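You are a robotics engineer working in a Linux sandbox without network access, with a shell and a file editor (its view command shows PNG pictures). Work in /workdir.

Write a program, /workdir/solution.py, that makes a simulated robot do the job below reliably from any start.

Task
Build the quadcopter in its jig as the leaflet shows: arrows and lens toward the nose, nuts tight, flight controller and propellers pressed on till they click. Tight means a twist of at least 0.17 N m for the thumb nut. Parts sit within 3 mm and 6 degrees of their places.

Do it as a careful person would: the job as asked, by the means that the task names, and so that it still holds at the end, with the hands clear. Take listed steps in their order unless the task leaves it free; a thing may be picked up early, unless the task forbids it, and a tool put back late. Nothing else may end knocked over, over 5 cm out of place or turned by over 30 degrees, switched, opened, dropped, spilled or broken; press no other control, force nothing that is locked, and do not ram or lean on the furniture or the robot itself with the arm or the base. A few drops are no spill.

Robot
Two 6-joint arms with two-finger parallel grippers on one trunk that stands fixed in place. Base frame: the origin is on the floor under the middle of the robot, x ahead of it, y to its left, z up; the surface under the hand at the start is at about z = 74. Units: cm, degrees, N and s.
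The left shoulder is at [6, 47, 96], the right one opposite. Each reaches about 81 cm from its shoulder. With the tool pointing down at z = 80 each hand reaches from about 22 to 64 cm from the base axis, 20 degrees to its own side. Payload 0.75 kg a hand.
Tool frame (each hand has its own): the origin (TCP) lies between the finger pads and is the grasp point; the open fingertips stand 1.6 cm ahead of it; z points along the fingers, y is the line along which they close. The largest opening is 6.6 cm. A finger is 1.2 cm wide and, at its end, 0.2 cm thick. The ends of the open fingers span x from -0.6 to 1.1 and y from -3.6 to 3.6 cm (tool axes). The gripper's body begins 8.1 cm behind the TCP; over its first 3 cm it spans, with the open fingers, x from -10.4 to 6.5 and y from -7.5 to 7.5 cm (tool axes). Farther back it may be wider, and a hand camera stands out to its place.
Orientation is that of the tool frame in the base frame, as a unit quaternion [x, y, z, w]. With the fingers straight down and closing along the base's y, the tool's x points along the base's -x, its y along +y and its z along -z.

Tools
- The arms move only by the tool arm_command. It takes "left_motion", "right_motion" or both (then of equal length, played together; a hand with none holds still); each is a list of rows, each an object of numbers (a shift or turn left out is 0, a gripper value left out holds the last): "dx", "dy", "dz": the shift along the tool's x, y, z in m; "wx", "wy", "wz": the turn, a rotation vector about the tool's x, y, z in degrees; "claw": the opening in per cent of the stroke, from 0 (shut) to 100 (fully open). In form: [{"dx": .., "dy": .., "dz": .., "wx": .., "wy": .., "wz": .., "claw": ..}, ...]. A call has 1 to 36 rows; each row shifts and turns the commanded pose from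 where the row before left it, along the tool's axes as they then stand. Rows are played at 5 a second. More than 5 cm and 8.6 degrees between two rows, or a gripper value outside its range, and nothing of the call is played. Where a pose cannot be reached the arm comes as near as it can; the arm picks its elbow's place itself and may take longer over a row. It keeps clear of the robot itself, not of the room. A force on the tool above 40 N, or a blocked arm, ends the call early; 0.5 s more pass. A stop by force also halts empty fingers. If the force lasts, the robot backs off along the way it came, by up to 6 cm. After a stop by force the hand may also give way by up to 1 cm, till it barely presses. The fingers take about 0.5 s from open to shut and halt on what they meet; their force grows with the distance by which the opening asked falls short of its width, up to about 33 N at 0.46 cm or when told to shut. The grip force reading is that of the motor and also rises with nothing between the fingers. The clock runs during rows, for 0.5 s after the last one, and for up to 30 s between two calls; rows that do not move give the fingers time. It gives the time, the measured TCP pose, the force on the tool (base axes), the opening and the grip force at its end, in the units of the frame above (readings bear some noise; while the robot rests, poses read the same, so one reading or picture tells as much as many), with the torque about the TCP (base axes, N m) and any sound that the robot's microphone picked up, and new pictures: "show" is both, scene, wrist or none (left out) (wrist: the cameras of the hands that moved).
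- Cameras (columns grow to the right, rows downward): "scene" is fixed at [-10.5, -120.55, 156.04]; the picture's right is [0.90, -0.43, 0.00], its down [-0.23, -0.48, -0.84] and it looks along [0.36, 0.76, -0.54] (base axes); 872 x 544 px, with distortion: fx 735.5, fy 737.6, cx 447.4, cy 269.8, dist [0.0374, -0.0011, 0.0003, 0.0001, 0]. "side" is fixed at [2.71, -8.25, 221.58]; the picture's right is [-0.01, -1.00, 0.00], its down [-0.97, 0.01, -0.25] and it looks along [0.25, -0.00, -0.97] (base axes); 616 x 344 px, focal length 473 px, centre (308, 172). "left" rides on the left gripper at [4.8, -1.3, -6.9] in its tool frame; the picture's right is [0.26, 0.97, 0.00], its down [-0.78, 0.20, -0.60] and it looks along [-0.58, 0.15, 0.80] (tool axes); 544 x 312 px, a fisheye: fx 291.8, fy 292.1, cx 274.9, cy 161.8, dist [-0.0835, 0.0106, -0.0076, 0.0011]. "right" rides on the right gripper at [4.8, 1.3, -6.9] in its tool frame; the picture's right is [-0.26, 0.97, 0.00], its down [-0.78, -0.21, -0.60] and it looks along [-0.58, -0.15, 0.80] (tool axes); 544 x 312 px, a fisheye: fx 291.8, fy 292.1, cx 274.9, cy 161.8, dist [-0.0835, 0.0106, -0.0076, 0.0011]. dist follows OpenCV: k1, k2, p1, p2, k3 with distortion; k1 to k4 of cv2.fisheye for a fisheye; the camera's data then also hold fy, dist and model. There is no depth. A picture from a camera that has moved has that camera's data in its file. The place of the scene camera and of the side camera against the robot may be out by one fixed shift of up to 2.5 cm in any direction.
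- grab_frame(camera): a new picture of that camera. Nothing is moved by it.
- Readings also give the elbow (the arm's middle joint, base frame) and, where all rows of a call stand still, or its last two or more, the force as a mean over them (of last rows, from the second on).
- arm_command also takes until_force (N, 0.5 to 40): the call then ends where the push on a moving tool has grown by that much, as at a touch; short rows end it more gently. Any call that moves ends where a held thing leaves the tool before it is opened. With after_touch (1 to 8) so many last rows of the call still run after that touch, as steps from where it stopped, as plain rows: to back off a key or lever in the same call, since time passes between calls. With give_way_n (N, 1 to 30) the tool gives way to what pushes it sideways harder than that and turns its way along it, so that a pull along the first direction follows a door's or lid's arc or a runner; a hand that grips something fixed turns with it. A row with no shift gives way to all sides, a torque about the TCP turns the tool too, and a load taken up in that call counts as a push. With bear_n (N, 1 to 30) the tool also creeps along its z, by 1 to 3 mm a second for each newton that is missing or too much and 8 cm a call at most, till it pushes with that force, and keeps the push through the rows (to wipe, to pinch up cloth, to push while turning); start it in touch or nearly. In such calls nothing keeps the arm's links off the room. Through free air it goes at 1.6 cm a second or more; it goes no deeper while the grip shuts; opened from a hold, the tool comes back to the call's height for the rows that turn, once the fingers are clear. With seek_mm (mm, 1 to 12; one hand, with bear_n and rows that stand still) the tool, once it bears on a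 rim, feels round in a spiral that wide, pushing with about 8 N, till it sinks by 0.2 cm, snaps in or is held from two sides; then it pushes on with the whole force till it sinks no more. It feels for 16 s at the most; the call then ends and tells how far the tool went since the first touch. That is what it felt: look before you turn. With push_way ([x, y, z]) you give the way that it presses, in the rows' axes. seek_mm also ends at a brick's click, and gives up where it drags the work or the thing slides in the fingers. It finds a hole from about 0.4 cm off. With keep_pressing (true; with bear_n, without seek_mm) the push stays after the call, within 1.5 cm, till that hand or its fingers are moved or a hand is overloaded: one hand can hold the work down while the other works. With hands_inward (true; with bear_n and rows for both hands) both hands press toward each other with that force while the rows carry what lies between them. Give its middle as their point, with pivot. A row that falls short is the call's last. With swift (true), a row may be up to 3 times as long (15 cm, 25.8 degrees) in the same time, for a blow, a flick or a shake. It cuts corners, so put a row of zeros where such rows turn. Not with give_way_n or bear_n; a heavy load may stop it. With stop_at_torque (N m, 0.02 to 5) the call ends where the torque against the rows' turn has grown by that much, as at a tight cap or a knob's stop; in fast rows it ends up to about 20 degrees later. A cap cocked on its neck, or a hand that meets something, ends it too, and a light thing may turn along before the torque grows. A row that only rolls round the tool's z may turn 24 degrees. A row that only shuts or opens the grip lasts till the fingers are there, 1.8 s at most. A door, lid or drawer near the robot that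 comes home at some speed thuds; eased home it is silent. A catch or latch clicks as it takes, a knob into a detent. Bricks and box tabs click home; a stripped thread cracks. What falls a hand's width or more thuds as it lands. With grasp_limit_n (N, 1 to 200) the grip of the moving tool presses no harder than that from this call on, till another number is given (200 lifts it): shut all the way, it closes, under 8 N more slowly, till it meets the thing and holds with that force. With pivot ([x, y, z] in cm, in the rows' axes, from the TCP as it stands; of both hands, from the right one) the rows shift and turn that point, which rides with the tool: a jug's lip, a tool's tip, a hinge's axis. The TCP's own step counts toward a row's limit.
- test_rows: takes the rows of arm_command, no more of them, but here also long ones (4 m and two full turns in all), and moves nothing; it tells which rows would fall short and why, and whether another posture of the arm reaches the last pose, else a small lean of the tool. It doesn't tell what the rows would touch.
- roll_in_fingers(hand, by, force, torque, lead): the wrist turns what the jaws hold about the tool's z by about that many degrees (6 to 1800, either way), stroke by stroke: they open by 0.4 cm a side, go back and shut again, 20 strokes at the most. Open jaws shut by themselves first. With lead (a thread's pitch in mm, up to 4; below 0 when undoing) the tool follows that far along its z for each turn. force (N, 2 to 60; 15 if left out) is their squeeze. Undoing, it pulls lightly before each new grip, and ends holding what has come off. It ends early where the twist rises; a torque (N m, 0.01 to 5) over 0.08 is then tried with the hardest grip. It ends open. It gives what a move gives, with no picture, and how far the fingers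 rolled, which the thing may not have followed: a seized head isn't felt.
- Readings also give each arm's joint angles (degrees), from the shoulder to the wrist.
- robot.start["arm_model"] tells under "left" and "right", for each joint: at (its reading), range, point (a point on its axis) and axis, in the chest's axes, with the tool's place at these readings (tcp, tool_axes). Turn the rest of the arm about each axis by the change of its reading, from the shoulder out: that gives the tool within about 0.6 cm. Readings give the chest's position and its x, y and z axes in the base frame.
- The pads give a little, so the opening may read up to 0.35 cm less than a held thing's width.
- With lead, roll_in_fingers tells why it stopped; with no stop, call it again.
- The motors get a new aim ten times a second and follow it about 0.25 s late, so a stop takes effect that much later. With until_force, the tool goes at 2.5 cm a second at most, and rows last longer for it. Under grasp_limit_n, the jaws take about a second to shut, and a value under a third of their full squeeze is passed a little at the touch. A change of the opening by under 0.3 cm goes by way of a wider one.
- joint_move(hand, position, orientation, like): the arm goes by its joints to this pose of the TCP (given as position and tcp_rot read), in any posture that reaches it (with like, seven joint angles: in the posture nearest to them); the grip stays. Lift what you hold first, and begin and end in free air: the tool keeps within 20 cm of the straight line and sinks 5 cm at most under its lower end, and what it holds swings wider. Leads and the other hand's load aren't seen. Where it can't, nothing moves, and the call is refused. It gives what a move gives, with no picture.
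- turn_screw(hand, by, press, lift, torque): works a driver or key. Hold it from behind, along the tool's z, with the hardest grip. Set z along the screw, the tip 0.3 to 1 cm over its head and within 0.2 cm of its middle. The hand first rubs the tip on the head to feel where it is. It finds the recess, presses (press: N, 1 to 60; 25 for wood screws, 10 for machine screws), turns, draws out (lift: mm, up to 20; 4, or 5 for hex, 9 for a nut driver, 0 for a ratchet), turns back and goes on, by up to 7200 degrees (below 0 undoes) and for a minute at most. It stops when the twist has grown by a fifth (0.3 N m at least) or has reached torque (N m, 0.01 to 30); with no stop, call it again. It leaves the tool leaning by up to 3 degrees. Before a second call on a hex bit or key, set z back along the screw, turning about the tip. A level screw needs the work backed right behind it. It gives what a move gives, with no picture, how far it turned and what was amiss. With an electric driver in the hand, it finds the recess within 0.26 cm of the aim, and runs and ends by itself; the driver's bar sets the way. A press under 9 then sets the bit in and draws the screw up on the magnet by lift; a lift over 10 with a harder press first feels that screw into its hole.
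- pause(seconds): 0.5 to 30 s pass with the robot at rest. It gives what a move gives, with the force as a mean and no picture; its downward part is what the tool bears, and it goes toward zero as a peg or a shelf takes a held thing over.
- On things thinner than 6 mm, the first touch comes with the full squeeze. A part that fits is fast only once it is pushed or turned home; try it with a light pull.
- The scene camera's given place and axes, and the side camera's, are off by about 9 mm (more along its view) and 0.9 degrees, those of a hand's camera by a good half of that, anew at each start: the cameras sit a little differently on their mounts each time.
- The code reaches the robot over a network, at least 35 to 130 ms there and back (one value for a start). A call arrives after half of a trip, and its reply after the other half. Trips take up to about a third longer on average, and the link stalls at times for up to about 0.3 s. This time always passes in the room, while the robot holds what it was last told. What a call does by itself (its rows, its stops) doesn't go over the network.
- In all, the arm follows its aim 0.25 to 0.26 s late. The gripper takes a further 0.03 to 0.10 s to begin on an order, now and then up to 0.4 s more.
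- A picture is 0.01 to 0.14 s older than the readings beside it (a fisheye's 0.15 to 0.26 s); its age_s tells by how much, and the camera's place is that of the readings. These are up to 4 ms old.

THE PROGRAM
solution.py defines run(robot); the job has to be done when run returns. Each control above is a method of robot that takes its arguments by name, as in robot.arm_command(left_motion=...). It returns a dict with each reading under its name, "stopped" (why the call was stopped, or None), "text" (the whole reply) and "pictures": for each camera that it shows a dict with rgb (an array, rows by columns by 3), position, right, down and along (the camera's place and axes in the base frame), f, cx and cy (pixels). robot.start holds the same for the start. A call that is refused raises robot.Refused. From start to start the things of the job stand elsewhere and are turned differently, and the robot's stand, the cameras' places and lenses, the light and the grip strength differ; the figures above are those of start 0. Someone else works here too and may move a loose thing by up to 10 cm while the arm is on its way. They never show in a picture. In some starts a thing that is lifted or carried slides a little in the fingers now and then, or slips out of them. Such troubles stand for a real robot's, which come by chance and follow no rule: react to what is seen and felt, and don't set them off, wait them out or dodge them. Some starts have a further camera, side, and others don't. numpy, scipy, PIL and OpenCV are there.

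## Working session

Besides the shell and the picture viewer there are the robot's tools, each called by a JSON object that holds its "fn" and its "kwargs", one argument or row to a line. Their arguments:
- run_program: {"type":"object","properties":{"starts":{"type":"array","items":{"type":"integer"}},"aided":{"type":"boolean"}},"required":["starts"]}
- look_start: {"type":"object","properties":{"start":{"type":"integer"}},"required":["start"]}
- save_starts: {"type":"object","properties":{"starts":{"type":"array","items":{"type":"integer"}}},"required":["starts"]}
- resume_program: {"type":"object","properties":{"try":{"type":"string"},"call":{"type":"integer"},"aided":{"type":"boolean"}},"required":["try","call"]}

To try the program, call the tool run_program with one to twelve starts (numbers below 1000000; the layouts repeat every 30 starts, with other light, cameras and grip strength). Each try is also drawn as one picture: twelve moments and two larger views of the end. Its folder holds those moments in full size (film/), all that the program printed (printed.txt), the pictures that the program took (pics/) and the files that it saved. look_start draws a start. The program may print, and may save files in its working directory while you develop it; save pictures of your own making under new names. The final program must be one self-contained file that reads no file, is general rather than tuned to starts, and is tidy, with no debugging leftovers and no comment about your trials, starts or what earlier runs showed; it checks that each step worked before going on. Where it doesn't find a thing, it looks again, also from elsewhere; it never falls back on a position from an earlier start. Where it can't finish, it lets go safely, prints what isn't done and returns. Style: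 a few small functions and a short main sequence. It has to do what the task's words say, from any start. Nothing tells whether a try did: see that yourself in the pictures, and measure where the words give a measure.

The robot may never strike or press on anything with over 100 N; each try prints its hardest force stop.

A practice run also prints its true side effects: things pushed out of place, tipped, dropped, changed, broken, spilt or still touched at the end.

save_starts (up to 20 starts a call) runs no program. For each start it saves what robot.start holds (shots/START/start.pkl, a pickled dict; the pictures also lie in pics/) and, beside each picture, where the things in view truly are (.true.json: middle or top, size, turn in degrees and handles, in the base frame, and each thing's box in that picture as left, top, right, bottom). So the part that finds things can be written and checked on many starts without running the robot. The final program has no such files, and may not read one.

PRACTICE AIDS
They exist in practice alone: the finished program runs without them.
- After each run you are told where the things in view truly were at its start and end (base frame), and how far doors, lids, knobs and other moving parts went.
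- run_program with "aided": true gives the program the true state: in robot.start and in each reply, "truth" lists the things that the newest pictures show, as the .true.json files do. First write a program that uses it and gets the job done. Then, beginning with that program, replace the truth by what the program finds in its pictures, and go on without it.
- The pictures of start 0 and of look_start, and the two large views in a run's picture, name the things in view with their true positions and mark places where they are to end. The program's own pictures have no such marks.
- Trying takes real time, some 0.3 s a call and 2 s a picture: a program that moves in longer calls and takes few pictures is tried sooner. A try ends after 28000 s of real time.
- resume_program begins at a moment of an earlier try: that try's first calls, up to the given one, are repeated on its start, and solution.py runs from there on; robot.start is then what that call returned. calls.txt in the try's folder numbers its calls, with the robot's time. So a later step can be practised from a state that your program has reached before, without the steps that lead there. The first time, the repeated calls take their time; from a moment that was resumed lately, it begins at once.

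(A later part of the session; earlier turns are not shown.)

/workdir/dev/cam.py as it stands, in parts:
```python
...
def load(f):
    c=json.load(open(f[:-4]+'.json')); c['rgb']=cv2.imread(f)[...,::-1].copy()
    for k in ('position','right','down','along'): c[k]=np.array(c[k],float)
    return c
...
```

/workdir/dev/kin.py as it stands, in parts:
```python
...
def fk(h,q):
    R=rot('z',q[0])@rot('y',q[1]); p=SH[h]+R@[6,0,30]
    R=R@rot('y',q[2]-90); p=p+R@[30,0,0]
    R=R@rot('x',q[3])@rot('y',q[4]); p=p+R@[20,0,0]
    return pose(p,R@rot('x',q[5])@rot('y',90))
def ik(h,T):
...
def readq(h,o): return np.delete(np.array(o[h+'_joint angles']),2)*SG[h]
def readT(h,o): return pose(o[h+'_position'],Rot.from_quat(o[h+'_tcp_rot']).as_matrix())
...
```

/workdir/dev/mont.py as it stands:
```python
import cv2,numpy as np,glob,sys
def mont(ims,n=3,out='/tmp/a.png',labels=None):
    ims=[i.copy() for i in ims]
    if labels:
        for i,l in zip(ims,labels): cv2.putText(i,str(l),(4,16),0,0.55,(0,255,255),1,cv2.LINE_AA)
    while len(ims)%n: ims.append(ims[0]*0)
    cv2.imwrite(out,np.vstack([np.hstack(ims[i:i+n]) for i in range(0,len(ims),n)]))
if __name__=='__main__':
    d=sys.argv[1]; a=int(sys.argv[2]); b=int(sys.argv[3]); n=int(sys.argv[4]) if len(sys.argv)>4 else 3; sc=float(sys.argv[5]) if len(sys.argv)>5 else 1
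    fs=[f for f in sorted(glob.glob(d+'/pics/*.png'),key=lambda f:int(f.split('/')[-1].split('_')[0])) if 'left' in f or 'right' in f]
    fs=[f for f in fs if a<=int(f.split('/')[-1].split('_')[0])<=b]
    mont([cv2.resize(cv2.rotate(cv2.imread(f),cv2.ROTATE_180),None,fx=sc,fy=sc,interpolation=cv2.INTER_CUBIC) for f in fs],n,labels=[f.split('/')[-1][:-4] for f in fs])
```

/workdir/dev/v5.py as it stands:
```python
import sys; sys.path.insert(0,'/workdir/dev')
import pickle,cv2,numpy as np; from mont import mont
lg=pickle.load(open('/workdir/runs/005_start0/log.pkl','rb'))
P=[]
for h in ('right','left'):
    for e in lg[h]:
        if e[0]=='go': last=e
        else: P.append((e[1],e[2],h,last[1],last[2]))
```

View /tmp/a.png

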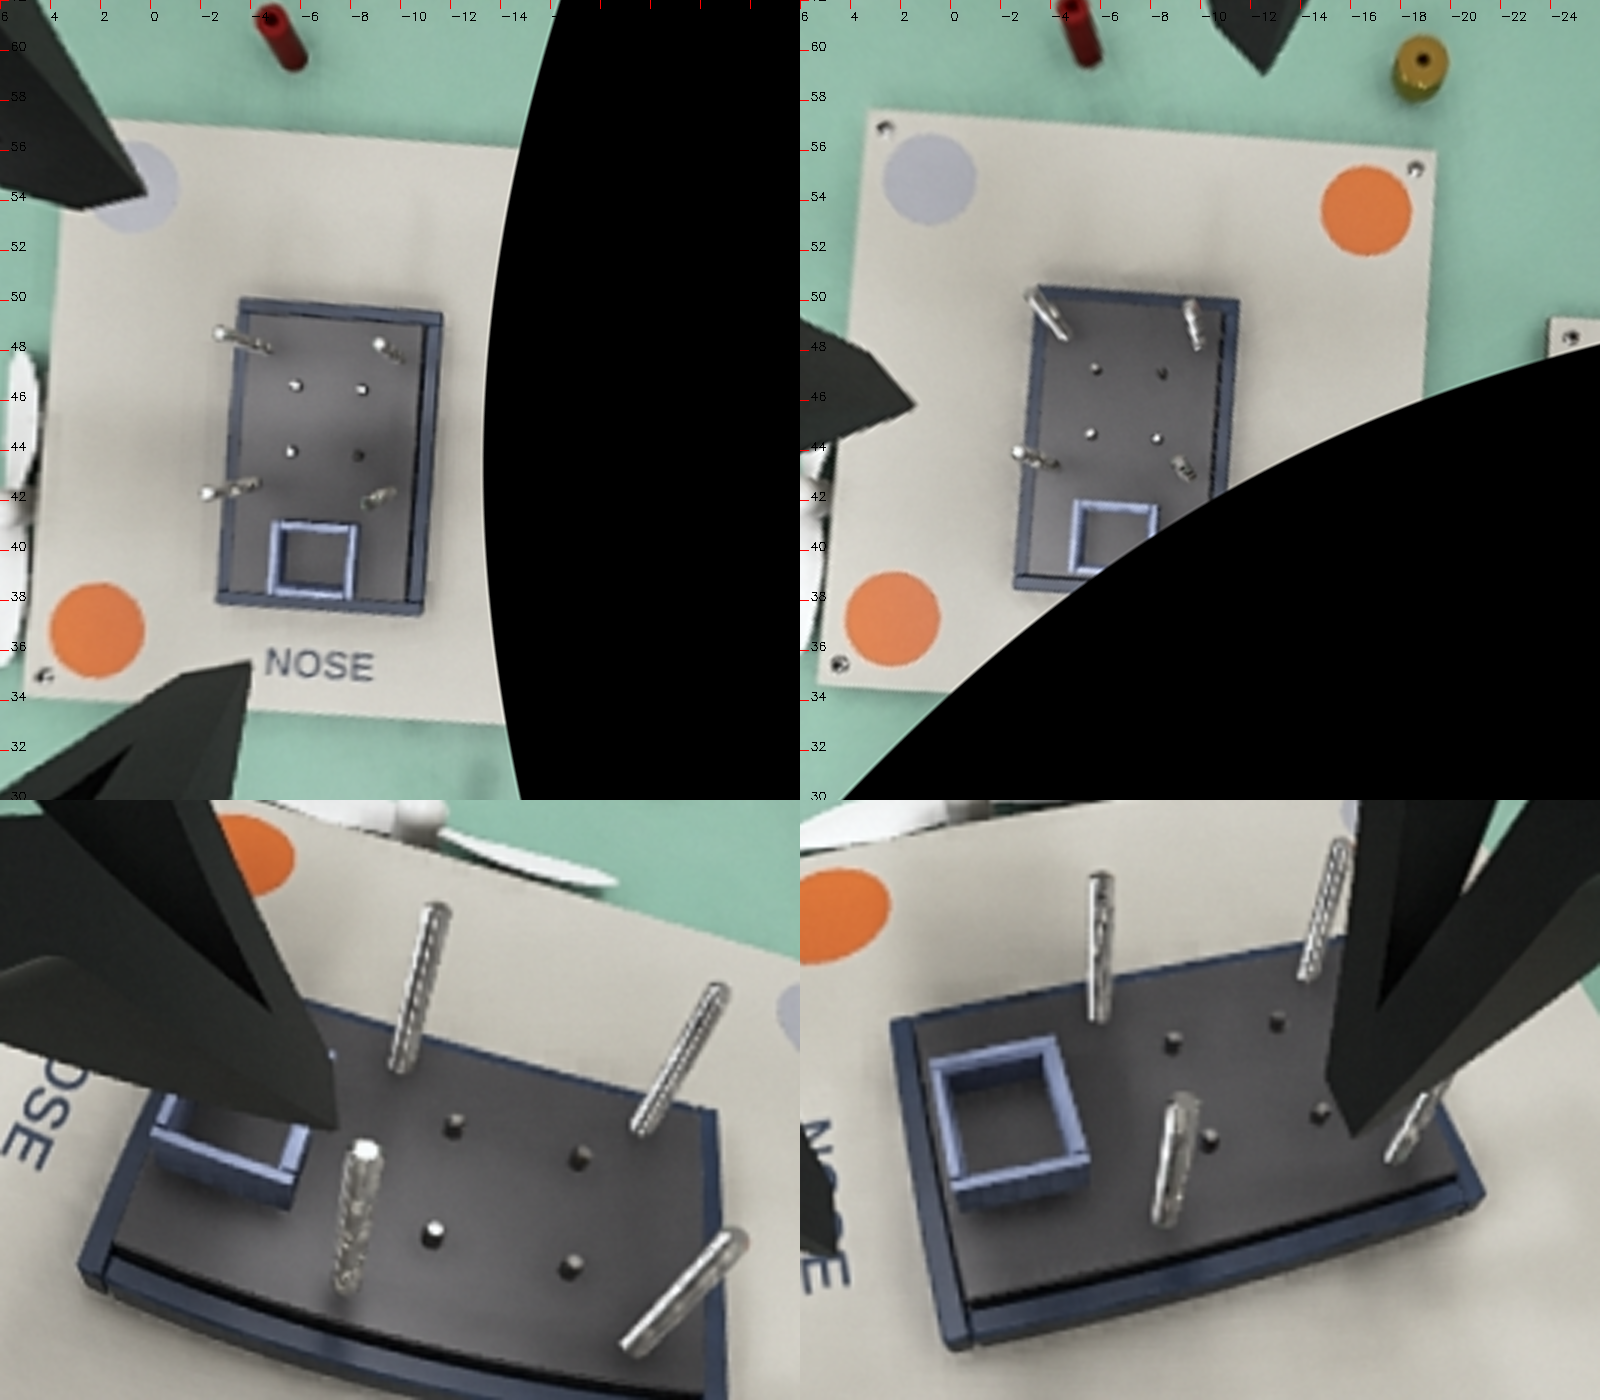

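```bash
mkdir -p /workdir/src; cd /workdir; cat > src/a_head.py <<'EOF'
"""Builds the quadcopter in its jig, guided by the two hand cameras.

Lengths are in cm, angles in degrees, poses are 4 x 4 matrices. Every part has a 3-D model whose
edges are fitted to the pictures: on the table to grasp it, in the fingers to know how it is held,
and on the jig to check that it sits. The jig, fitted in the same way, tells where the hand truly is.
"""
import itertools
from functools import lru_cache

import cv2
import numpy as np
from scipy.optimize import least_squares
from scipy.spatial import ConvexHull
from scipy.spatial.transform import Rotation

inv, norm = np.linalg.inv, np.linalg.norm


# ---------------------------------------------------------------- poses

def rot(axis, degrees):
    c, s = np.cos(np.radians(degrees)), np.sin(np.radians(degrees))
    j, k = {'x': (1, 2), 'y': (2, 0), 'z': (0, 1)}[axis]
    R = np.eye(3)
    R[j, j], R[j, k], R[k, j], R[k, k] = c, -s, s, c
    return R


def pose(position=(0, 0, 0), R=np.eye(3)):
    T = np.eye(4)
    T[:3, :3], T[:3, 3] = R, position
    return T


def flat(x, y, z, yaw=0.0):
    return pose((x, y, z), rot('z', yaw))


def lifted(T, height):
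    return pose((0, 0, height)) @ T


def move(T, points):
    return np.asarray(points, float) @ T[:3, :3].T + T[:3, 3]


def from_vector(v):
    """The pose that shifts by v[:3] and turns by the rotation vector v[3:]."""
    return pose(v[:3], cv2.Rodrigues(np.radians(np.asarray(v[3:], float)))[0])


def to_vector(T):
    return np.r_[T[:3, 3], Rotation.from_matrix(T[:3, :3]).as_rotvec(degrees=True)]


def blend(A, B, share):
    return A @ from_vector(to_vector(inv(A) @ B) * share)


def yaw_of(T):
    return np.degrees(np.arctan2(T[1, 0], T[0, 0]))


def tilt_of(T):
    return np.degrees(np.arccos(np.clip(abs(T[2, 2]), 0, 1)))


def wrapped(degrees, period=360):
    return (degrees + period / 2) % period - period / 2


def unit(v):
    return v / (norm(v, axis=-1, keepdims=True) + 1e-12)

EOF
cat > src/c_vision.py <<'EOF'

# ---------------------------------------------------------------- fitting models to pictures

class View:
    """A hand camera's picture; T is the best knowledge of the camera's pose."""

    def __init__(self, picture, gain=1.0):
        self.rgb = picture['rgb'].astype(np.float32) * np.float32(gain)
        self.focal = np.array([picture['f'], picture['fy']])
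        self.centre = np.array([picture['cx'], picture['cy']])
        self.dist = np.r_[picture['dist'][::-1], 1.0]
        axes = np.array([picture['right'], picture['down'], picture['along']]).T
        self.T = pose(picture['position'], Rotation.from_matrix(axes).as_matrix())

    def project(self, points):
        """Pixels of points given in the camera's frame."""
        off_axis = np.hypot(points[..., 0], points[..., 1]) + 1e-9
        angle = np.minimum(np.arctan2(off_axis, points[..., 2]), 1.35)
        scale = angle * np.polyval(self.dist, angle ** 2) / off_axis
        return points[..., :2] * scale[..., None] * self.focal + self.centre

    def pixels(self, points):
        return self.project(move(inv(self.T), points))

    def rays(self, pixels):
        """Unit rays through pixels, in the camera's frame."""
        plane = (np.asarray(pixels, float) - self.centre) / self.focal
        angles = np.linspace(0, 1.3, 400)
        angle = np.interp(norm(plane, axis=-1), angles * np.polyval(self.dist, angles ** 2), angles)[..., None]
        return np.concatenate([unit(plane) * np.sin(angle), np.cos(angle)], -1)

    def on_level(self, pixels, z):
        rays = self.rays(pixels) @ self.T[:3, :3].T
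        return self.T[:3, 3] + rays * (z - self.T[2, 3]) / np.minimum(rays[..., 2:], -1e-3)

    def inside(self, pixels, margin=4):
        height, width = self.rgb.shape[:2]
        u, v = pixels[..., 0], pixels[..., 1]
        in_lens = norm((pixels - self.centre) / self.focal, axis=-1) < 0.93
        return in_lens & (u > margin) & (u < width - 1 - margin) & (v > margin) & (v < height - 1 - margin)

    def colours(self, pixels):
        pixels = pixels.astype(np.float32)
        return cv2.remap(self.rgb, pixels[..., 0], pixels[..., 1], cv2.INTER_LINEAR,
                         borderMode=cv2.BORDER_REPLICATE)


def cast(eye, rays, bodies):
    """What rays from the eye meet first: distance, body, solid and the colour to expect."""
    with np.errstate(divide='ignore'):
        depth = np.where(rays[:, 2] < 0, (TABLE - eye[2]) / rays[:, 2], 1e6) + 3.0
    owner = np.full((len(rays), 2), -1)
    colour = np.tile(np.array(COLOURS['table'], float), (len(rays), 1))
    for b, (model, T) in enumerate(bodies):
        origin, ways = move(inv(T), eye), rays @ T[:3, :3]
        offsets = model.centres - origin
        along = ways @ offsets.T
        near = (offsets ** 2).sum(1) - np.maximum(along, 0) ** 2 < model.radii ** 2
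        for s in np.flatnonzero(near.any(0)):
            solid, ids = model.solids[s], np.flatnonzero(near[:, s])
            slope = ways[ids] @ solid.planes[:, :3].T + 1e-12
            t = -(solid.planes[:, :3] @ origin + solid.planes[:, 3]) / slope
            entries = np.where(slope < 0, t, -1e9)
            entry = entries.max(1)
            hit = (entry < np.where(slope > 0, t, 1e9).min(1)) & (entry > 0) & (entry < depth[ids])
            upward = solid.planes[entries[hit].argmax(1), :3] @ T[2, :3]
            ids = ids[hit]
            depth[ids], owner[ids] = entry[hit], (b, s)
            colour[ids] = np.outer(0.65 + 0.35 * np.maximum(upward, 0), solid.colour)
    return depth, owner, colour


class Outline:
    """Points on the visible edges of some bodies, with the colours expected on both sides."""

    def __init__(self, view, bodies, others=(), spacing=3.0):
        eye = view.T[:3, 3]
        found = [self.sample(view, model, T, b, spacing) for b, (model, T) in enumerate(bodies)]
        points, tangents, owner, edge, share = (np.concatenate(a) for a in zip(*found))
        distance = norm(points - eye, axis=1)
        aside = unit(np.cross(tangents, points - eye)) * (1.3 * distance / view.focal[0])[:, None]
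        rays = unit(np.concatenate([points + aside, points - aside]) - eye)
        depth, met, colour = (a.reshape(2, len(points), *a.shape[1:]) for a in cast(eye, rays, [*bodies, *others]))
        keep = (met == owner).all(2).any(0) & (depth.min(0) > distance * 0.985 - 0.05)
        keep &= norm(colour[0] - colour[1], axis=1) > 22
        pixels = view.pixels(points)
        keep &= ~view.hidden(pixels)
        along = unit(view.pixels(points + 0.01 * tangents) - pixels)
        normals = along[:, ::-1] * (1, -1)
        normals *= np.sign(((view.pixels(points + aside) - pixels) * normals).sum(1))[:, None]
        self.view, self.points, self.pixels, self.normals = view, points[keep], pixels[keep], normals[keep]
        self.sides, self.owner, self.edge, self.share = colour[:, keep], owner[keep], edge[keep], share[keep]

    @staticmethod
    def sample(view, model, T, body, spacing):
        eye = move(inv(T), view.T[:3, 3])
        facing = np.einsum('efk,ek->ef', model.normals, eye - model.ends[:, 0]) > 0
        edges = np.flatnonzero((facing[:, 0] != facing[:, 1]) | (facing.all(1) & model.sharp))
        ends = move(T, model.ends[edges])
        rays = unit(ends - view.T[:3, 3])
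        lengths = np.r_[0, np.cumsum(norm(rays[:, 0] - rays[:, 1], axis=1) * view.focal[0])]
        where = np.interp(np.arange(spacing / 2, lengths[-1], spacing), lengths, np.arange(len(lengths)))
        index, share = where.astype(int), where % 1
        way = ends[index, 1] - ends[index, 0]
        points = ends[index, 0] + share[:, None] * way
        keep = view.inside(view.pixels(points))
        edges = edges[index[keep]]
        owner = np.c_[np.full(len(edges), body), model.owner[edges]]
        return points[keep], unit(way[keep]), owner, edges, share[keep]

    def profiles(self, reach):
        """How well the picture shows the expected edge at each half pixel across it, and its slope."""
        offsets = np.arange(-reach - 2.5, reach + 2.6, 0.5)
        line = self.pixels[:, None] + offsets[:, None] * self.normals[:, None]
        along = self.normals[:, None, ::-1] * (1, -1)
        seen = sum(self.view.colours(line + k * along) for k in (-1, 0, 1)) / 3
        step = self.sides[0] - self.sides[1]
        change = seen[:, 7:-3] - seen[:, 3:-7]
        slope = np.einsum('nsk,nk->ns', change, unit(step))
        agree = np.clip(slope / (norm(change, axis=2) + 4), 0, 1) ** 2
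        strength = np.tanh(np.maximum(slope, 0) / (0.4 * norm(step, axis=1)[:, None]))
        like = likeness(seen[:, 9:-1], self.sides[0][:, None]) * likeness(seen[:, 1:-9], self.sides[1][:, None])
        return offsets[5:-5], strength * agree * (0.25 + 0.75 * like) * self.view.inside(line[:, 5:-5], 2), slope

    def matches(self, reach):
        """For each point the offset to its edge in the picture, and how good that edge is."""
        offsets, score, slope = self.profiles(reach)
        peak = (slope[:, 1:-1] >= slope[:, :-2]) & (slope[:, 1:-1] > slope[:, 2:])
        rank = score[:, 1:-1] * peak * np.exp(-0.7 * (offsets[1:-1] / reach) ** 2)
        n, best = np.arange(len(rank)), rank.argmax(1) + 1
        before, at, after = slope[n, best - 1], slope[n, best], slope[n, best + 1]
        shift = np.clip(0.25 * (before - after) / np.minimum(before - 2 * at + after, -1e-6), -0.25, 0.25)
        return offsets[best] + shift, score[n, best] * peak[n, best - 1]

    def jacobian(self, frame):
        """Pixels across each edge for each cm and degree that the bodies move in this frame."""
        local = move(inv(frame), self.points)
        steps = np.eye(6) * 0.01
        moved = np.array([self.view.pixels(move(frame @ from_vector(step), local)) for step in steps])
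        return np.einsum('jnk,nk->nj', moved - self.pixels, self.normals) / 0.01


def likeness(seen, expected):
    """Near 1 where a colour could be the expected one under other light."""
    ratio = np.log((seen + 25) / (expected + 25))
    light = ratio.mean(-1)
    tint = ((ratio - light[..., None]) ** 2).sum(-1)
    return np.exp(-tint / (2 * 0.22 ** 2) - light ** 2 / (2 * 0.6 ** 2))


class Fit:
    """Fits bodies that move together with a frame; spread is the doubt about that frame's pose."""

    def __init__(self, view, bodies, frame, spread, others=(), reach=10, spacing=3.0):
        self.view, self.others, self.spacing = view, others, spacing
        self.bodies = [(model, inv(frame) @ T) for model, T in bodies]
        self.start = self.T = frame
        spread = np.asarray(spread, float)
        self.prior = np.diag(spread ** -2.0) if spread.ndim == 1 else inv(spread)
        self.information, self.score, self.count = np.zeros((6, 6)), 0.0, 0
        if reach > 4:
            self.search(reach)
        for reach in (4, 2.5, 2):
            self.refine(reach)

    def outline(self):
        return Outline(self.view, [(model, self.T @ T) for model, T in self.bodies], self.others, self.spacing)

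    def search(self, reach):
        """Tries many poses at once and narrows down on the best."""
        outline = self.outline()
        if len(outline.points) < 8:
            return
        pick = slice(None, None, len(outline.points) // 300 + 1)
        score, J = outline.profiles(reach)[1][pick].astype(np.float32), outline.jacobian(self.T)[pick]
        doubt = inv(self.prior + J.T @ J / len(J) / reach ** 2)
        random, best, n = np.random.default_rng(0), np.zeros((1, 6)), np.arange(len(J))
        for scale, blur in ((1.0, 4.0), (0.4, 3.0), (0.2, 2.0), (0.1, 1.0)):
            smooth = cv2.GaussianBlur(score, (0, 1), blur) * blur ** 0.5
            smooth[:, [0, -1]] = 0
            tries = best[random.integers(len(best), size=1500)]
            tries = np.r_[best, tries + scale * random.multivariate_normal(np.zeros(6), doubt, 1500)]
            index = np.clip(np.rint(2 * (tries @ J.T + reach)), 0, 4 * reach).astype(int)
            merit = smooth[n, index].mean(1) - 0.004 * np.einsum('ti,ij,tj->t', tries, self.prior, tries)
            best = tries[np.argsort(-merit)[:12]]
        self.T = self.T @ from_vector(best[0])

    def refine(self, reach):
        outline = self.outline()
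        self.count = len(outline.points)
        if self.count < 8:
            self.score = 0.0
            return
        (offset, quality), J = outline.matches(reach), outline.jacobian(self.T)
        drift, step = to_vector(inv(self.start) @ self.T), np.zeros(6)
        for width in np.array([0.6, 0.45, 0.3, 0.3, 0.3]) * reach:
            weight = quality / (1 + ((offset - J @ step) / width) ** 2) ** 2
            self.information = (J.T * weight) @ J * EDGE_WEIGHT
            step = np.linalg.solve(self.information + self.prior,
                                   (J.T * weight) @ offset * EDGE_WEIGHT - self.prior @ drift)
        self.T = self.T @ from_vector(step)
        self.agreement = (quality > 0.2) * np.exp(-0.5 * (offset - J @ step) ** 2)
        self.score, self.last = float(self.agreement.mean()), outline

    @property
    def doubt(self):
        return inv(self.information + self.prior)

EOF
cat > src/b_solids.py <<'EOF'

# ---------------------------------------------------------------- models of the things

TABLE = 74.0
EDGE_WEIGHT = 0.5
COLOURS = dict(table=(140, 185, 160), board=(205, 200, 188), orange=(228, 115, 45), disc=(172, 174, 186),
               navy=(52, 60, 84), carbon=(72, 72, 74), seat=(135, 150, 195), steel=(165, 165, 160),
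               black=(25, 26, 26), red=(150, 30, 32), brass=(165, 125, 45), white=(225, 225, 220),
               blue=(50, 100, 195), pcb=(35, 70, 48), yellow=(200, 160, 40), silver=(185, 188, 192))


class Solid:
    """The convex hull of some points, in one colour."""

    def __init__(self, points, colour):
        self.points, self.colour = np.asarray(points, float), COLOURS[colour]
        hull = ConvexHull(self.points)
        self.planes = np.unique(hull.equations.round(7), axis=0)
        face, corner = np.nonzero(hull.neighbors > np.arange(len(hull.neighbors))[:, None])
        normals = np.stack([hull.equations[face, :3], hull.equations[hull.neighbors[face, corner], :3]], 1)
        real = (normals[:, 0] * normals[:, 1]).sum(1) < 0.9999
        self.edges = hull.simplices[face[:, None], (corner[:, None] + (1, 2)) % 3][real]
        self.normals = normals[real]


class Model:
    def __init__(self, *solids):
        self.solids = solids
        self.ends = np.concatenate([s.points[s.edges] for s in solids])
        self.normals = np.concatenate([s.normals for s in solids])
        self.sharp = (self.normals[:, 0] * self.normals[:, 1]).sum(1) < 0.5
        self.owner = np.concatenate([np.full(len(s.edges), i) for i, s in enumerate(solids)])
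        self.centres = np.array([(s.points.min(0) + s.points.max(0)) / 2 for s in solids])
        self.radii = np.array([norm(s.points - c, axis=1).max() for s, c in zip(solids, self.centres)])


def prism(corners, z0, z1, colour):
    return Solid([(x, y, z) for z in (z0, z1) for x, y in corners], colour)


def box(x0, x1, y0, y1, z0, z1, colour):
    return prism([(x0, y0), (x1, y0), (x1, y1), (x0, y1)], z0, z1, colour)


def lathe(rings, colour, x=0.0, y=0.0, T=np.eye(4), sides=24):
    """A round solid from its (radius, height) rings."""
    angles = np.arange(sides) * 2 * np.pi / sides
    mean = 2 / (1 + np.sinc(1 / sides))
    return Solid(move(T, [(x + mean * r * np.cos(a), y + mean * r * np.sin(a), z) for r, z in rings for a in angles]), colour)


def cylinder(r, z0, z1, colour, x=0.0, y=0.0, **options):
    return lathe([(r, z0), (r, z1)], colour, x, y, **options)


def spot(r, z, colour, x=0.0, y=0.0):
    return cylinder(r, z - 0.01, z + 0.005, colour, x, y)


CORNERS = ((1, 1), (1, -1), (-1, 1), (-1, -1))

EOF
cat > dev/lib.py <<'EOF'
import sys,pickle,glob,time; sys.path.insert(0,'/workdir/dev')
for _f in ('a_head','b_solids','c_vision'): exec(open(f'/workdir/src/{_f}.py').read())
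from mont import mont
np.set_printoptions(suppress=True,linewidth=200,precision=3)
def finger_mask(rgbs):
    m=np.max([r.max(2) for r in rgbs],0)<95
    m=cv2.morphologyEx(m.astype(np.uint8),cv2.MORPH_CLOSE,np.ones((7,7)))
    return cv2.dilate(m,np.ones((9,9)))>0
def _hidden(self,px):
    if getattr(self,'mask',None) is None: return np.zeros(len(px),bool)
    return self.mask[px[:,1].astype(int),px[:,0].astype(int)]
View.hidden=_hidden
def draw(view,outlines,sc=2,crop=None,size=None):
    im=cv2.resize(np.clip(view.rgb,0,255).astype(np.uint8)[...,::-1],None,fx=sc,fy=sc,interpolation=cv2.INTER_CUBIC)
    for o in outlines:
        if not len(o.points): continue
        off,q=o.matches(2)
        for p,d,w in zip(o.pixels,off,q):
            cv2.circle(im,tuple(np.rint(((p+.5)*sc-.5)*16).astype(int).tolist()),14,(0,255,0) if w>.2 and abs(d)<1 else (255,0,255),-1,cv2.LINE_AA,4)
    if crop is not None:
        c=np.clip(np.array(crop[:2]),crop[2],np.array([544,312])-crop[2]); x,y=((c-crop[2])*sc).astype(int); w=int(2*crop[2]*sc); im=im[y:y+w,x:x+w]
    return im[::-1,::-1].copy()
def dimfit(build,p0,views,Ts,fixed=(),iters=5,sig=0.3,spread=(1,1,1,5,5,5),reach=(4,3,2,2,2,2,2,2),others=None):
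    p=dict(p0); names=[k for k in p if k not in fixed]; Ts=list(Ts); T0=list(Ts)
    for it in range(iters):
        m=build(p); n=len(names); H=np.zeros((n+6*len(views),)*2); b=np.zeros(len(H)); dE=[]
        for k in names:
            m2=build({**p,k:p[k]+1e-3}); dE.append((np.concatenate([s2.points[s.edges] for s,s2 in zip(m.solids,m2.solids)])-m.ends))
        rs=[]
        for i,(v,T) in enumerate(zip(views,Ts)):
            o=Outline(v,[(m,T)],others[i] if others else (),2.0)
            if len(o.points)<8: H[n+6*i:n+6*i+6,n+6*i:n+6*i+6]+=np.eye(6); continue
            off,q=o.matches(reach[it]); w=q/(1+(off/(.35*reach[it]))**2)**2*.5
            J=np.zeros((len(off),len(H))); J[:,n+6*i:n+6*i+6]=o.jacobian(T)
            for j,d in enumerate(dE):
                dd=(d[o.edge,0]*(1-o.share[:,None])+d[o.edge,1]*o.share[:,None])@T[:3,:3].T
                J[:,j]=((v.pixels(o.points+dd)-o.pixels)*o.normals).sum(1)/1e-3
            H+=(J.T*w)@J; b+=(J.T*w)@off; rs.append(np.sqrt((w*off**2).sum()/w.sum()))
            P=np.array(spread,float)**-2; ii=np.arange(n+6*i,n+6*i+6); H[ii,ii]+=P; b[ii]-=P*to_vector(inv(T0[i])@T)
        for j,k in enumerate(names): H[j,j]+=sig**-2; b[j]-=(p[k]-p0[k])/sig**2
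        d=np.linalg.solve(H,b)
        for j,k in enumerate(names): p[k]+=d[j]
        Ts=[T@from_vector(d[n+6*i:n+6*i+6]) for i,T in enumerate(Ts)]
    sd=np.sqrt(np.diag(inv(H)))
    print('rms',np.mean(rs).round(3),', '.join(f'{k}={p[k]:.3f}±{sd[j]:.3f}' for j,k in enumerate(names)))
    return p,Ts
EOF
cat > dev/fitjig.py <<'EOF'
from lib import *
from v5 import P
masks={h:finger_mask([p[1]['rgb'] for p in P if p[2]==h and not p[0].startswith('claw')]) for h in ('left','right')}
def mk(i):
    v=View(P[i][1]); v.mask=masks[P[i][2]]; return v
def jig(p):
    g=type('o',(),p); S=[box(g.bx0,g.bx1,-g.by,g.by,0,g.bz,'board')]
    for a,b in CORNERS:
        S+=[spot(g.dr,g.bz+g.dz,'orange' if a!=b else 'disc',a*g.d,b*g.d),lathe([(g.pr,g.pz),(g.pr,g.top-.15),(g.pr-.08,g.top)],'steel',a*g.post+g.ox,b*g.post+g.oy,sides=12),cylinder(g.nr,g.pz,g.pinz,'steel',a*g.pin+g.ox,b*g.pin+g.oy,sides=12)]
    S+=[box(g.cx0,g.cx1,-g.cy,g.cy,g.bz,g.cz,'navy'),box(g.px0,g.px1,-g.py,g.py,g.cz-.1,g.pz,'carbon')]
    S+=[box(g.sx0,g.sx0+g.sw,-g.sy,g.sy,g.pz,g.sz,'seat'),box(g.sx1-g.sw,g.sx1,-g.sy,g.sy,g.pz,g.sz,'seat'),box(g.sx0,g.sx1,-g.sy,-g.sy+g.sw,g.pz,g.sz,'seat'),box(g.sx0,g.sx1,g.sy-g.sw,g.sy,g.pz,g.sz,'seat')]
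    return Model(*S)
p0=dict(bx0=-11.9,bx1=11.9,by=11.9,bz=.4,dr=1.9,dz=0,d=9.1,pr=.2,pz=1.3,top=6,post=2.6,pin=1.3,nr=.15,pinz=1.7,cx0=-7.5,cx1=4.2,cy=4,cz=1.2,px0=-7,px1=3.5,py=3.4,sx0=-6.8,sx1=-3.9,sy=1.6,sw=.3,sz=2.1,ox=0,oy=0)
if __name__=='__main__':
    ids=list(range(15)); views=[mk(i) for i in ids]; m=jig(p0); Ts=[]
    for v in views:
        t=time.time(); T=flat(45.6,-6.8,74,-3)
        for r in (40,15): f=Fit(v,[(m,T)],T,[1,1,1,2,2,3],reach=r); T=f.T
        Ts.append(T); print(to_vector(T),f.score,f.count,time.time()-t)
    p,Ts=dimfit(jig,p0,views,Ts,fixed=('d','bz','dz'),iters=8,reach=(8,6,5,4,3,2,2,2))
    m=jig(p); mont([draw(views[i],[Outline(views[i],[(m,Ts[i])])],1.8) for i in (0,7,10,14)],2)
    pickle.dump((p,Ts),open('/tmp/jig.pkl','wb'))
EOF
python3 dev/fitjig.py
```

```text
[45.102 -7.174 73.201  0.303  1.165 -3.962] 0.6687977143695563 634 0.12277460098266602
[45.672 -7.114 73.29   0.538  2.65  -3.932] 0.718681710055268 606 0.09615278244018555
[45.97  -7.633 73.134  1.977  1.685 -3.46 ] 0.7095818454831379 424 0.07450199127197266
[45.82  -8.159 73.291  2.86   2.014 -3.693] 0.8177944942804635 418 0.07131671905517578
[45.851 -8.721 73.347  2.248  1.232 -4.344] 0.626100130662996 740 0.1061406135559082
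[46.344 -8.291 73.346  2.179  1.996 -4.108] 0.6832847544364764 688 0.10012650489807129
[46.327 -7.511 73.343  0.831  2.848 -4.681] 0.5820588146000403 546 0.08644461631774902
[45.647 -7.275 73.311  0.351  1.67  -4.647] 0.5673617709047847 863 0.1378166675567627
[45.166 -7.744 73.376  0.591  1.22  -4.418] 0.5274575298827585 940 0.13660645484924316
[45.324 -8.388 73.385  1.336  1.064 -4.144] 0.5729377995668898 685 0.10672330856323242
[45.825 -7.44  73.435  1.588  2.244 -5.034] 0.4836182398730182 806 0.13565611839294434
[46.426 -7.328 73.652  1.442  2.697 -4.902] 0.5947616164631079 834 0.11864137649536133
[46.75  -7.907 73.546  2.368  2.525 -4.404] 0.560649707089756 655 0.10680031776428223
[46.848 -8.066 73.205  0.563  3.068 -5.254] 0.43616490816868314 949 0.15185117721557617
[45.762 -7.845 73.236  0.606  1.65  -4.695] 0.5338232842483405 980 0.1575756072998047
rms 0.192 bx0=-11.914±0.013, bx1=11.883±0.011, by=11.893±0.008, dr=1.923±0.004, pr=0.248±0.004, pz=1.664±0.018, top=6.072±0.021, post=2.641±0.005, pin=1.291±0.007, nr=0.106±0.007, pinz=2.153±0.030, cx0=-7.552±0.012, cx1=4.711±0.013, cy=4.104±0.007, cz=1.207±0.016, px0=-6.887±0.017, px1=4.021±0.016, py=3.427±0.007, sx0=-6.639±0.013, sx1=-3.910±0.011, sy=1.574±0.006, sw=0.224±0.007, sz=2.735±0.018, ox=0.004±0.012, oy=0.003±0.007
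```

View /tmp/a.png

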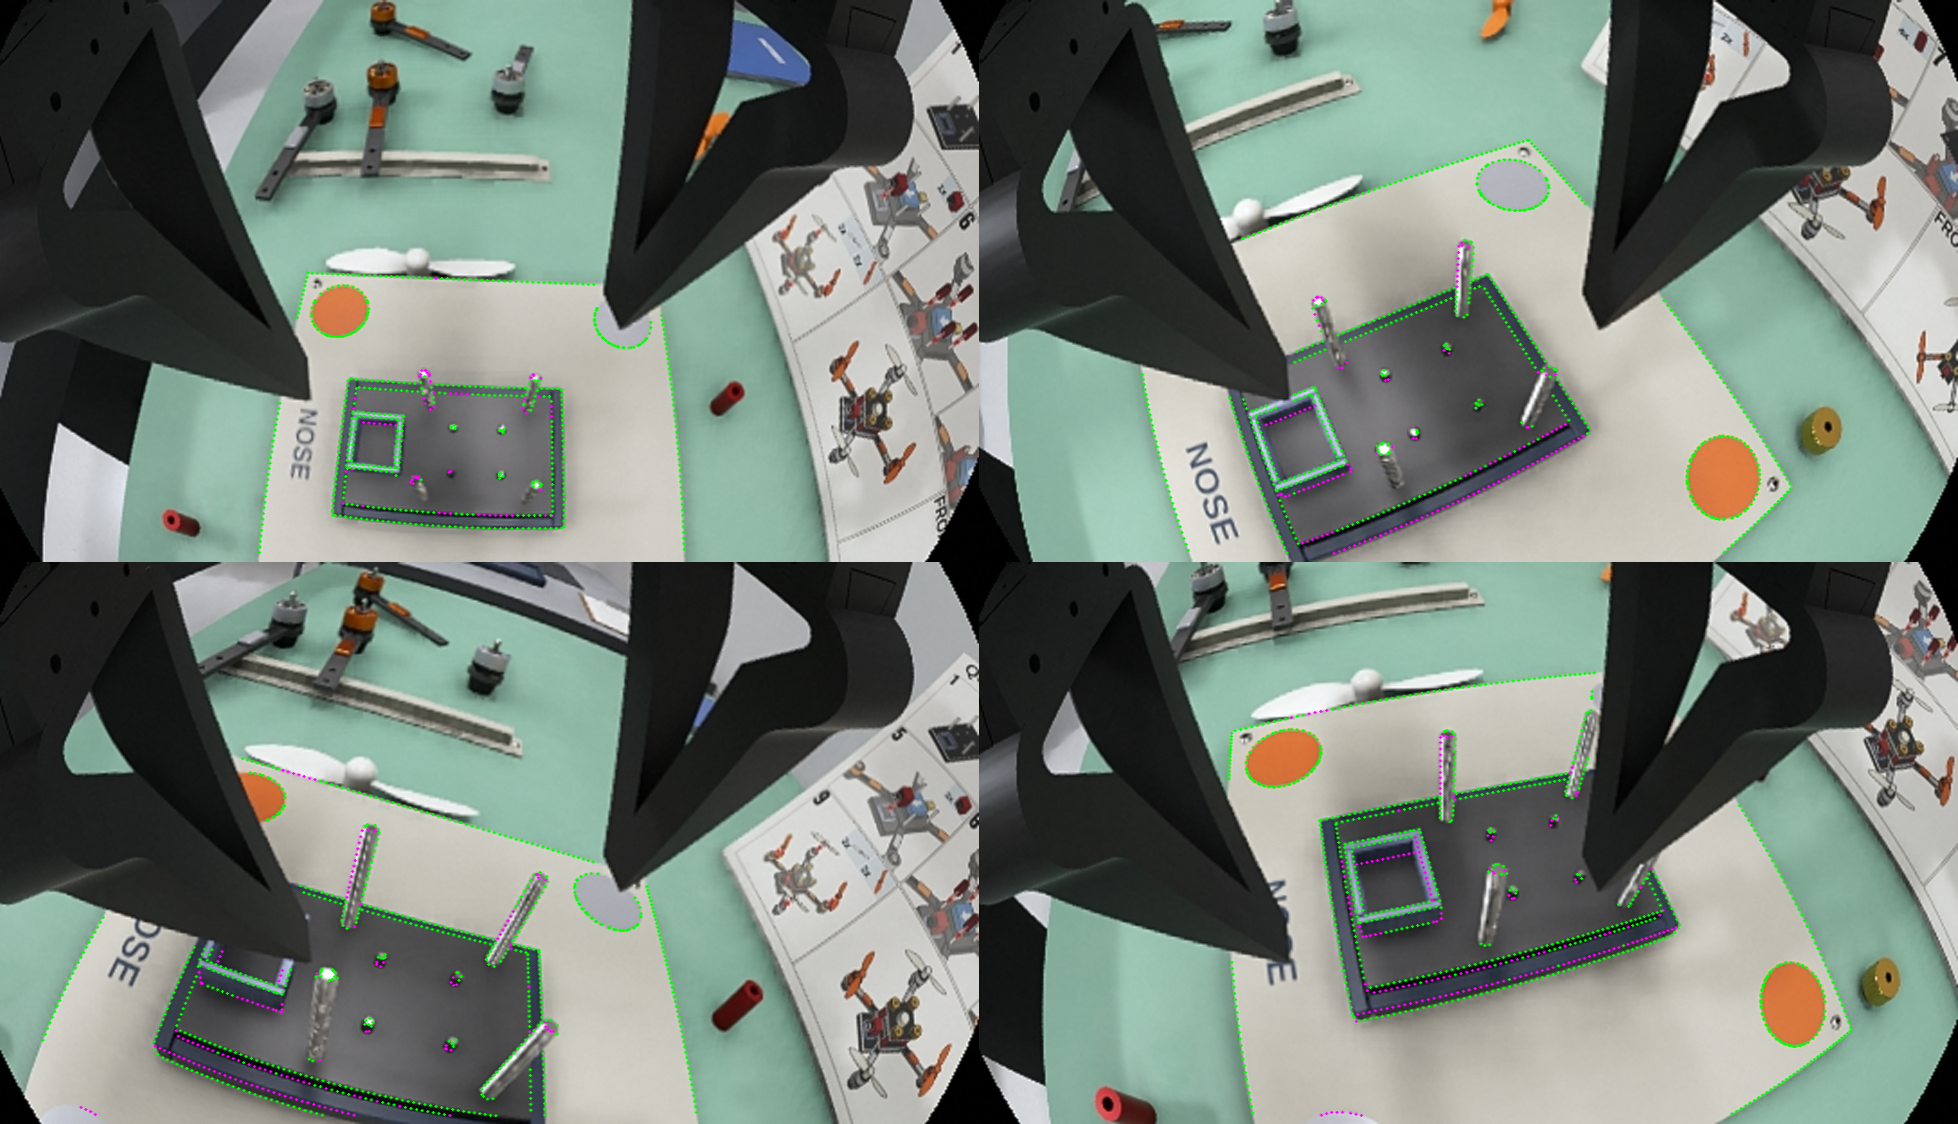

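```bash
cd /workdir; cat > dev/hid.py <<'EOF'
from fitjig import *
import kin
p,Ts=pickle.load(open('/tmp/jig.pkl','rb')); m=jig(p)
ids=list(range(15))+list(range(51,63))+[79,80,81,15,17]
D=[]
for i in ids:
    v=mk(i); T=flat(45.6,-7.5,73.5,-4)
    for r in (40,15,4): f=Fit(v,[(m,T)],T,[1,1,1,2,2,3],reach=r); T=f.T
    h=P[i][2]; C=inv(T)@v.T; D.append((i,h,kin.readq(h,P[i][4]),v.T,C,kin.readT(h,P[i][4])))
    if i>14: print(i,to_vector(T),round(f.score,2),f.count,np.sqrt(np.diag(f.doubt)),kin.readq(h,P[i][4]))
pickle.dump(D,open('/tmp/hid.pkl','wb'))
for h in ('right','left'):
    M=np.array([to_vector(inv(d[5])@d[3]) for d in D if d[1]==h]); print(h,M.mean(0),M.std(0))
EOF
python3 dev/hid.py; cat > /tmp/h2.py <<'EOF'
import sys; sys.path.insert(0,'/workdir/dev')
from lib import *
import kin
D=[d for d in pickle.load(open('/tmp/hid.pkl','rb')) if d[1]=='right' and d[0] not in (15,17)]
M=from_vector(np.mean([to_vector(inv(d[5])@d[3]) for d in D],0))
def res(x,mode):
    J=flat(x[0],x[1],74,x[2]); out=[]
    for i,h,q,Tc,C,Tr in D:
        C=C.copy(); C[:3,3]*=x[3]; T=Tc@inv(M); q=kin.ik(h,T)
        if mode=='joint': Tt=kin.fk(h,q+x[10:16])
        else: Tt=T@from_vector(x[10:16])
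        e=to_vector(inv(Tt)@J@C@inv(M@from_vector(x[4:10]))); out.append(e*[1,1,1,.2,.2,.2])
    return np.r_[np.ravel(out),x[4:10]*[.1,.1,.1,.1,.1,.1],x[10:]*.02]
for mode in ('joint','tool'):
    r=least_squares(res,np.r_[45.6,-7.5,-4,1,np.zeros(12)],args=(mode,)); print(mode,r.x); E=r.fun[:6*len(D)].reshape(-1,6)/[1,1,1,.2,.2,.2]; print(E.std(0))
    if mode=='joint': print(np.c_[[d[0] for d in D],E].round(2))
EOF
python3 /tmp/h2.py
```

```text
51 [46.145 -7.403 73.299  1.008  2.113 -4.558] 0.83 847 [0.011 0.012 0.021 0.103 0.111 0.074] [43.1 33.9 75.8 -0.9 65.6 -0.5]
52 [46.138 -7.39  73.303  1.004  2.107 -4.538] 0.82 850 [0.011 0.012 0.021 0.104 0.112 0.073] [43.1 34.3 75.4 -0.8 65.8 -0.7]
53 [46.186 -7.462 73.293  0.953  2.06  -4.589] 0.83 888 [0.01  0.01  0.018 0.095 0.101 0.069] [43.1 35.6 75.3 -1.1 66.  -0.5]
54 [46.119 -7.377 73.298  1.021  2.136 -4.549] 0.83 838 [0.011 0.012 0.021 0.105 0.112 0.073] [43.1 34.  75.3 -1.  65.8 -0.8]
55 [46.149 -7.432 73.308  0.987  2.089 -4.569] 0.83 859 [0.011 0.011 0.02  0.102 0.109 0.073] [43.1 34.2 76.  -1.  65.7 -0.8]
56 [46.131 -7.392 73.3    1.05   2.097 -4.561] 0.83 846 [0.011 0.012 0.021 0.103 0.111 0.073] [43.1 34.2 75.3 -1.  65.7 -0.8]
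57 [46.07  -7.477 73.267  0.879  2.244 -4.566] 0.83 852 [0.011 0.011 0.02  0.101 0.106 0.071] [43.1 34.2 75.6 -1.  65.8 -0.7]
58 [46.166 -7.419 73.281  0.997  2.066 -4.547] 0.82 834 [0.011 0.012 0.021 0.104 0.116 0.074] [43.1 34.2 75.5 -1.4 65.9 -0.8]
59 [46.144 -7.405 73.308  1.035  2.106 -4.584] 0.83 849 [0.011 0.012 0.021 0.104 0.111 0.073] [43.1 34.3 75.5 -1.  65.9 -0.7]
60 [46.142 -7.413 73.299  0.981  2.116 -4.544] 0.83 852 [0.011 0.011 0.02  0.101 0.107 0.071] [43.1 34.3 75.3 -1.  66.2 -0.7]
61 [46.145 -7.401 73.291  1.003  2.1   -4.542] 0.83 852 [0.011 0.011 0.02  0.102 0.107 0.071] [43.1 34.3 75.3 -0.9 66.2 -0.4]
62 [46.131 -7.404 73.281  1.014  2.107 -4.537] 0.83 848 [0.011 0.012 0.021 0.103 0.11  0.072] [43.1 34.3 75.3 -1.1 66.1 -1. ]
79 [46.356 -7.548 73.502  0.593  1.553  0.188] 0.92 510 [0.028 0.013 0.034 0.088 0.154 0.114] [-55.1  44.9  63.6  -0.6  31.9 -28.9]
80 [46.374 -7.581 73.516  0.838  1.571  0.156] 0.96 281 [0.049 0.032 0.053 0.127 0.174 0.173] [-55.1  45.5  62.4  -0.4  32.7   0.2]
81 [46.381 -7.696 73.585  0.873  1.442  0.244] 0.97 272 [0.031 0.032 0.049 0.228 0.125 0.16 ] [-55.1  45.5  62.4  -0.   32.4  29.7]
15 [47.014 -9.564 73.491  1.091  0.746 -5.662] 0.68 633 [0.016 0.037 0.032 0.178 0.234 0.142] [  40.5   19.   125.5   -1.3   24.6 -118.9]
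17 [46.052 -9.174 73.695  0.197 -0.977 -6.182] 0.34 434 [0.089 0.033 0.064 0.601 0.339 0.155] [ 40.5  19.  126.1  -1.2  24.7  60.4]
right [  4.748   1.275  -7.006 -25.674 -33.275 100.753] [0.038 0.039 0.016 0.079 0.086 0.056]
left [  4.859  -1.277  -6.858 -31.174 -23.936  72.327] [0.011 0.031 0.006 0.027 0.047 0.023]
joint [46.736 -8.617 -0.659  0.988 -0.536 -0.059 -0.896 -0.515  0.284  0.117 -0.     0.489 -0.341 -2.26  -0.517 -3.027]
[0.028 0.025 0.024 0.035 0.057 0.045]
[[ 0.   -0.    0.04 -0.02  0.    0.1   0.02]
 [ 1.    0.05  0.02 -0.02  0.04 -0.01  0.05]
 [ 2.   -0.01 -0.04 -0.02 -0.    0.    0.03]
 [ 3.   -0.05 -0.02 -0.05 -0.03  0.05  0.05]
 [ 4.    0.04  0.02 -0.03  0.1   0.11 -0.01]
 [ 5.    0.    0.01 -0.01 -0.02  0.04 -0.  ]
 [ 6.   -0.01 -0.01 -0.04 -0.03 -0.04 -0.08]
 [ 7.   -0.01 -0.02 -0.04 -0.02  0.04  0.02]
 [ 8.   -0.   -0.02 -0.02  0.01  0.01  0.02]
 [ 9.    0.02 -0.02 -0.01  0.06 -0.    0.01]
 [10.    0.02  0.06  0.05 -0.03 -0.01 -0.03]
 [11.    0.07  0.03  0.04 -0.03 -0.04 -0.  ]
 [12.    0.02 -0.05  0.01 -0.07 -0.12 -0.18]
 [13.   -0.05  0.02  0.02 -0.06  0.03 -0.05]
 [14.   -0.06 -0.05  0.02  0.05 -0.05  0.01]
 [51.    0.01  0.    0.01 -0.01 -0.01  0.01]
 [52.    0.02 -0.    0.01 -0.02  0.    0.02]
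 [53.   -0.01 -0.01  0.01  0.01 -0.01  0.02]
 [54.    0.01 -0.    0.01 -0.01 -0.02 -0.  ]
 [55.   -0.01 -0.01  0.03 -0.   -0.01  0.02]
 [56.   -0.01  0.    0.01 -0.01  0.03 -0.  ]
 [57.   -0.05  0.   -0.    0.01 -0.19  0.01]
 [58.    0.    0.01 -0.   -0.03 -0.01  0.03]
 [59.    0.    0.    0.02  0.02  0.01 -0.02]
 [60.    0.01  0.01  0.02 -0.   -0.03  0.02]
 [61.    0.01 -0.    0.01 -0.   -0.    0.02]
 [62.   -0.    0.   -0.    0.01 -0.01  0.02]]
tool [46.061 -8.277  1.016  0.994 -0.001 -0.968  1.566  0.091  0.107 -0.188  0.787 -0.407 -2.456  0.94  -0.968 -5.374]
[0.069 0.074 0.028 1.219 1.052 0.493]
```

```bash
cd /workdir; python3 - <<EOF
import sys; sys.path.insert(0,'dev')
from v5 import *
def cr(i,cx,cy,w,h=None,sc=None):
    im=P[i][1]['rgb'][::-1,::-1,::-1]; h=h or w; x=int(np.clip(cx-w/2,0,544-w)); y=int(np.clip(cy-h/2,0,312-h))
    return cv2.resize(im[y:y+h,x:x+w],(400*w//h,400),interpolation=cv2.INTER_CUBIC)
r1=np.hstack([cr(19,235,205,200),cr(21,285,225,200),cr(35,305,250,100),cr(40,322,210,100),cr(42,225,210,80)])
r=[P[i][1]['rgb'][::-1,::-1,::-1] for i in (63,66,68,70,73,75,77,78)]
r2=np.vstack([np.hstack(r[:4]),np.hstack(r[4:])]); r1=np.pad(r1,((0,0),(0,r2.shape[1]-r1.shape[1]),(0,0)))
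cv2.imwrite('/tmp/a.png',np.vstack([r1,r2]))
EOF
```

```text
(no output)
```

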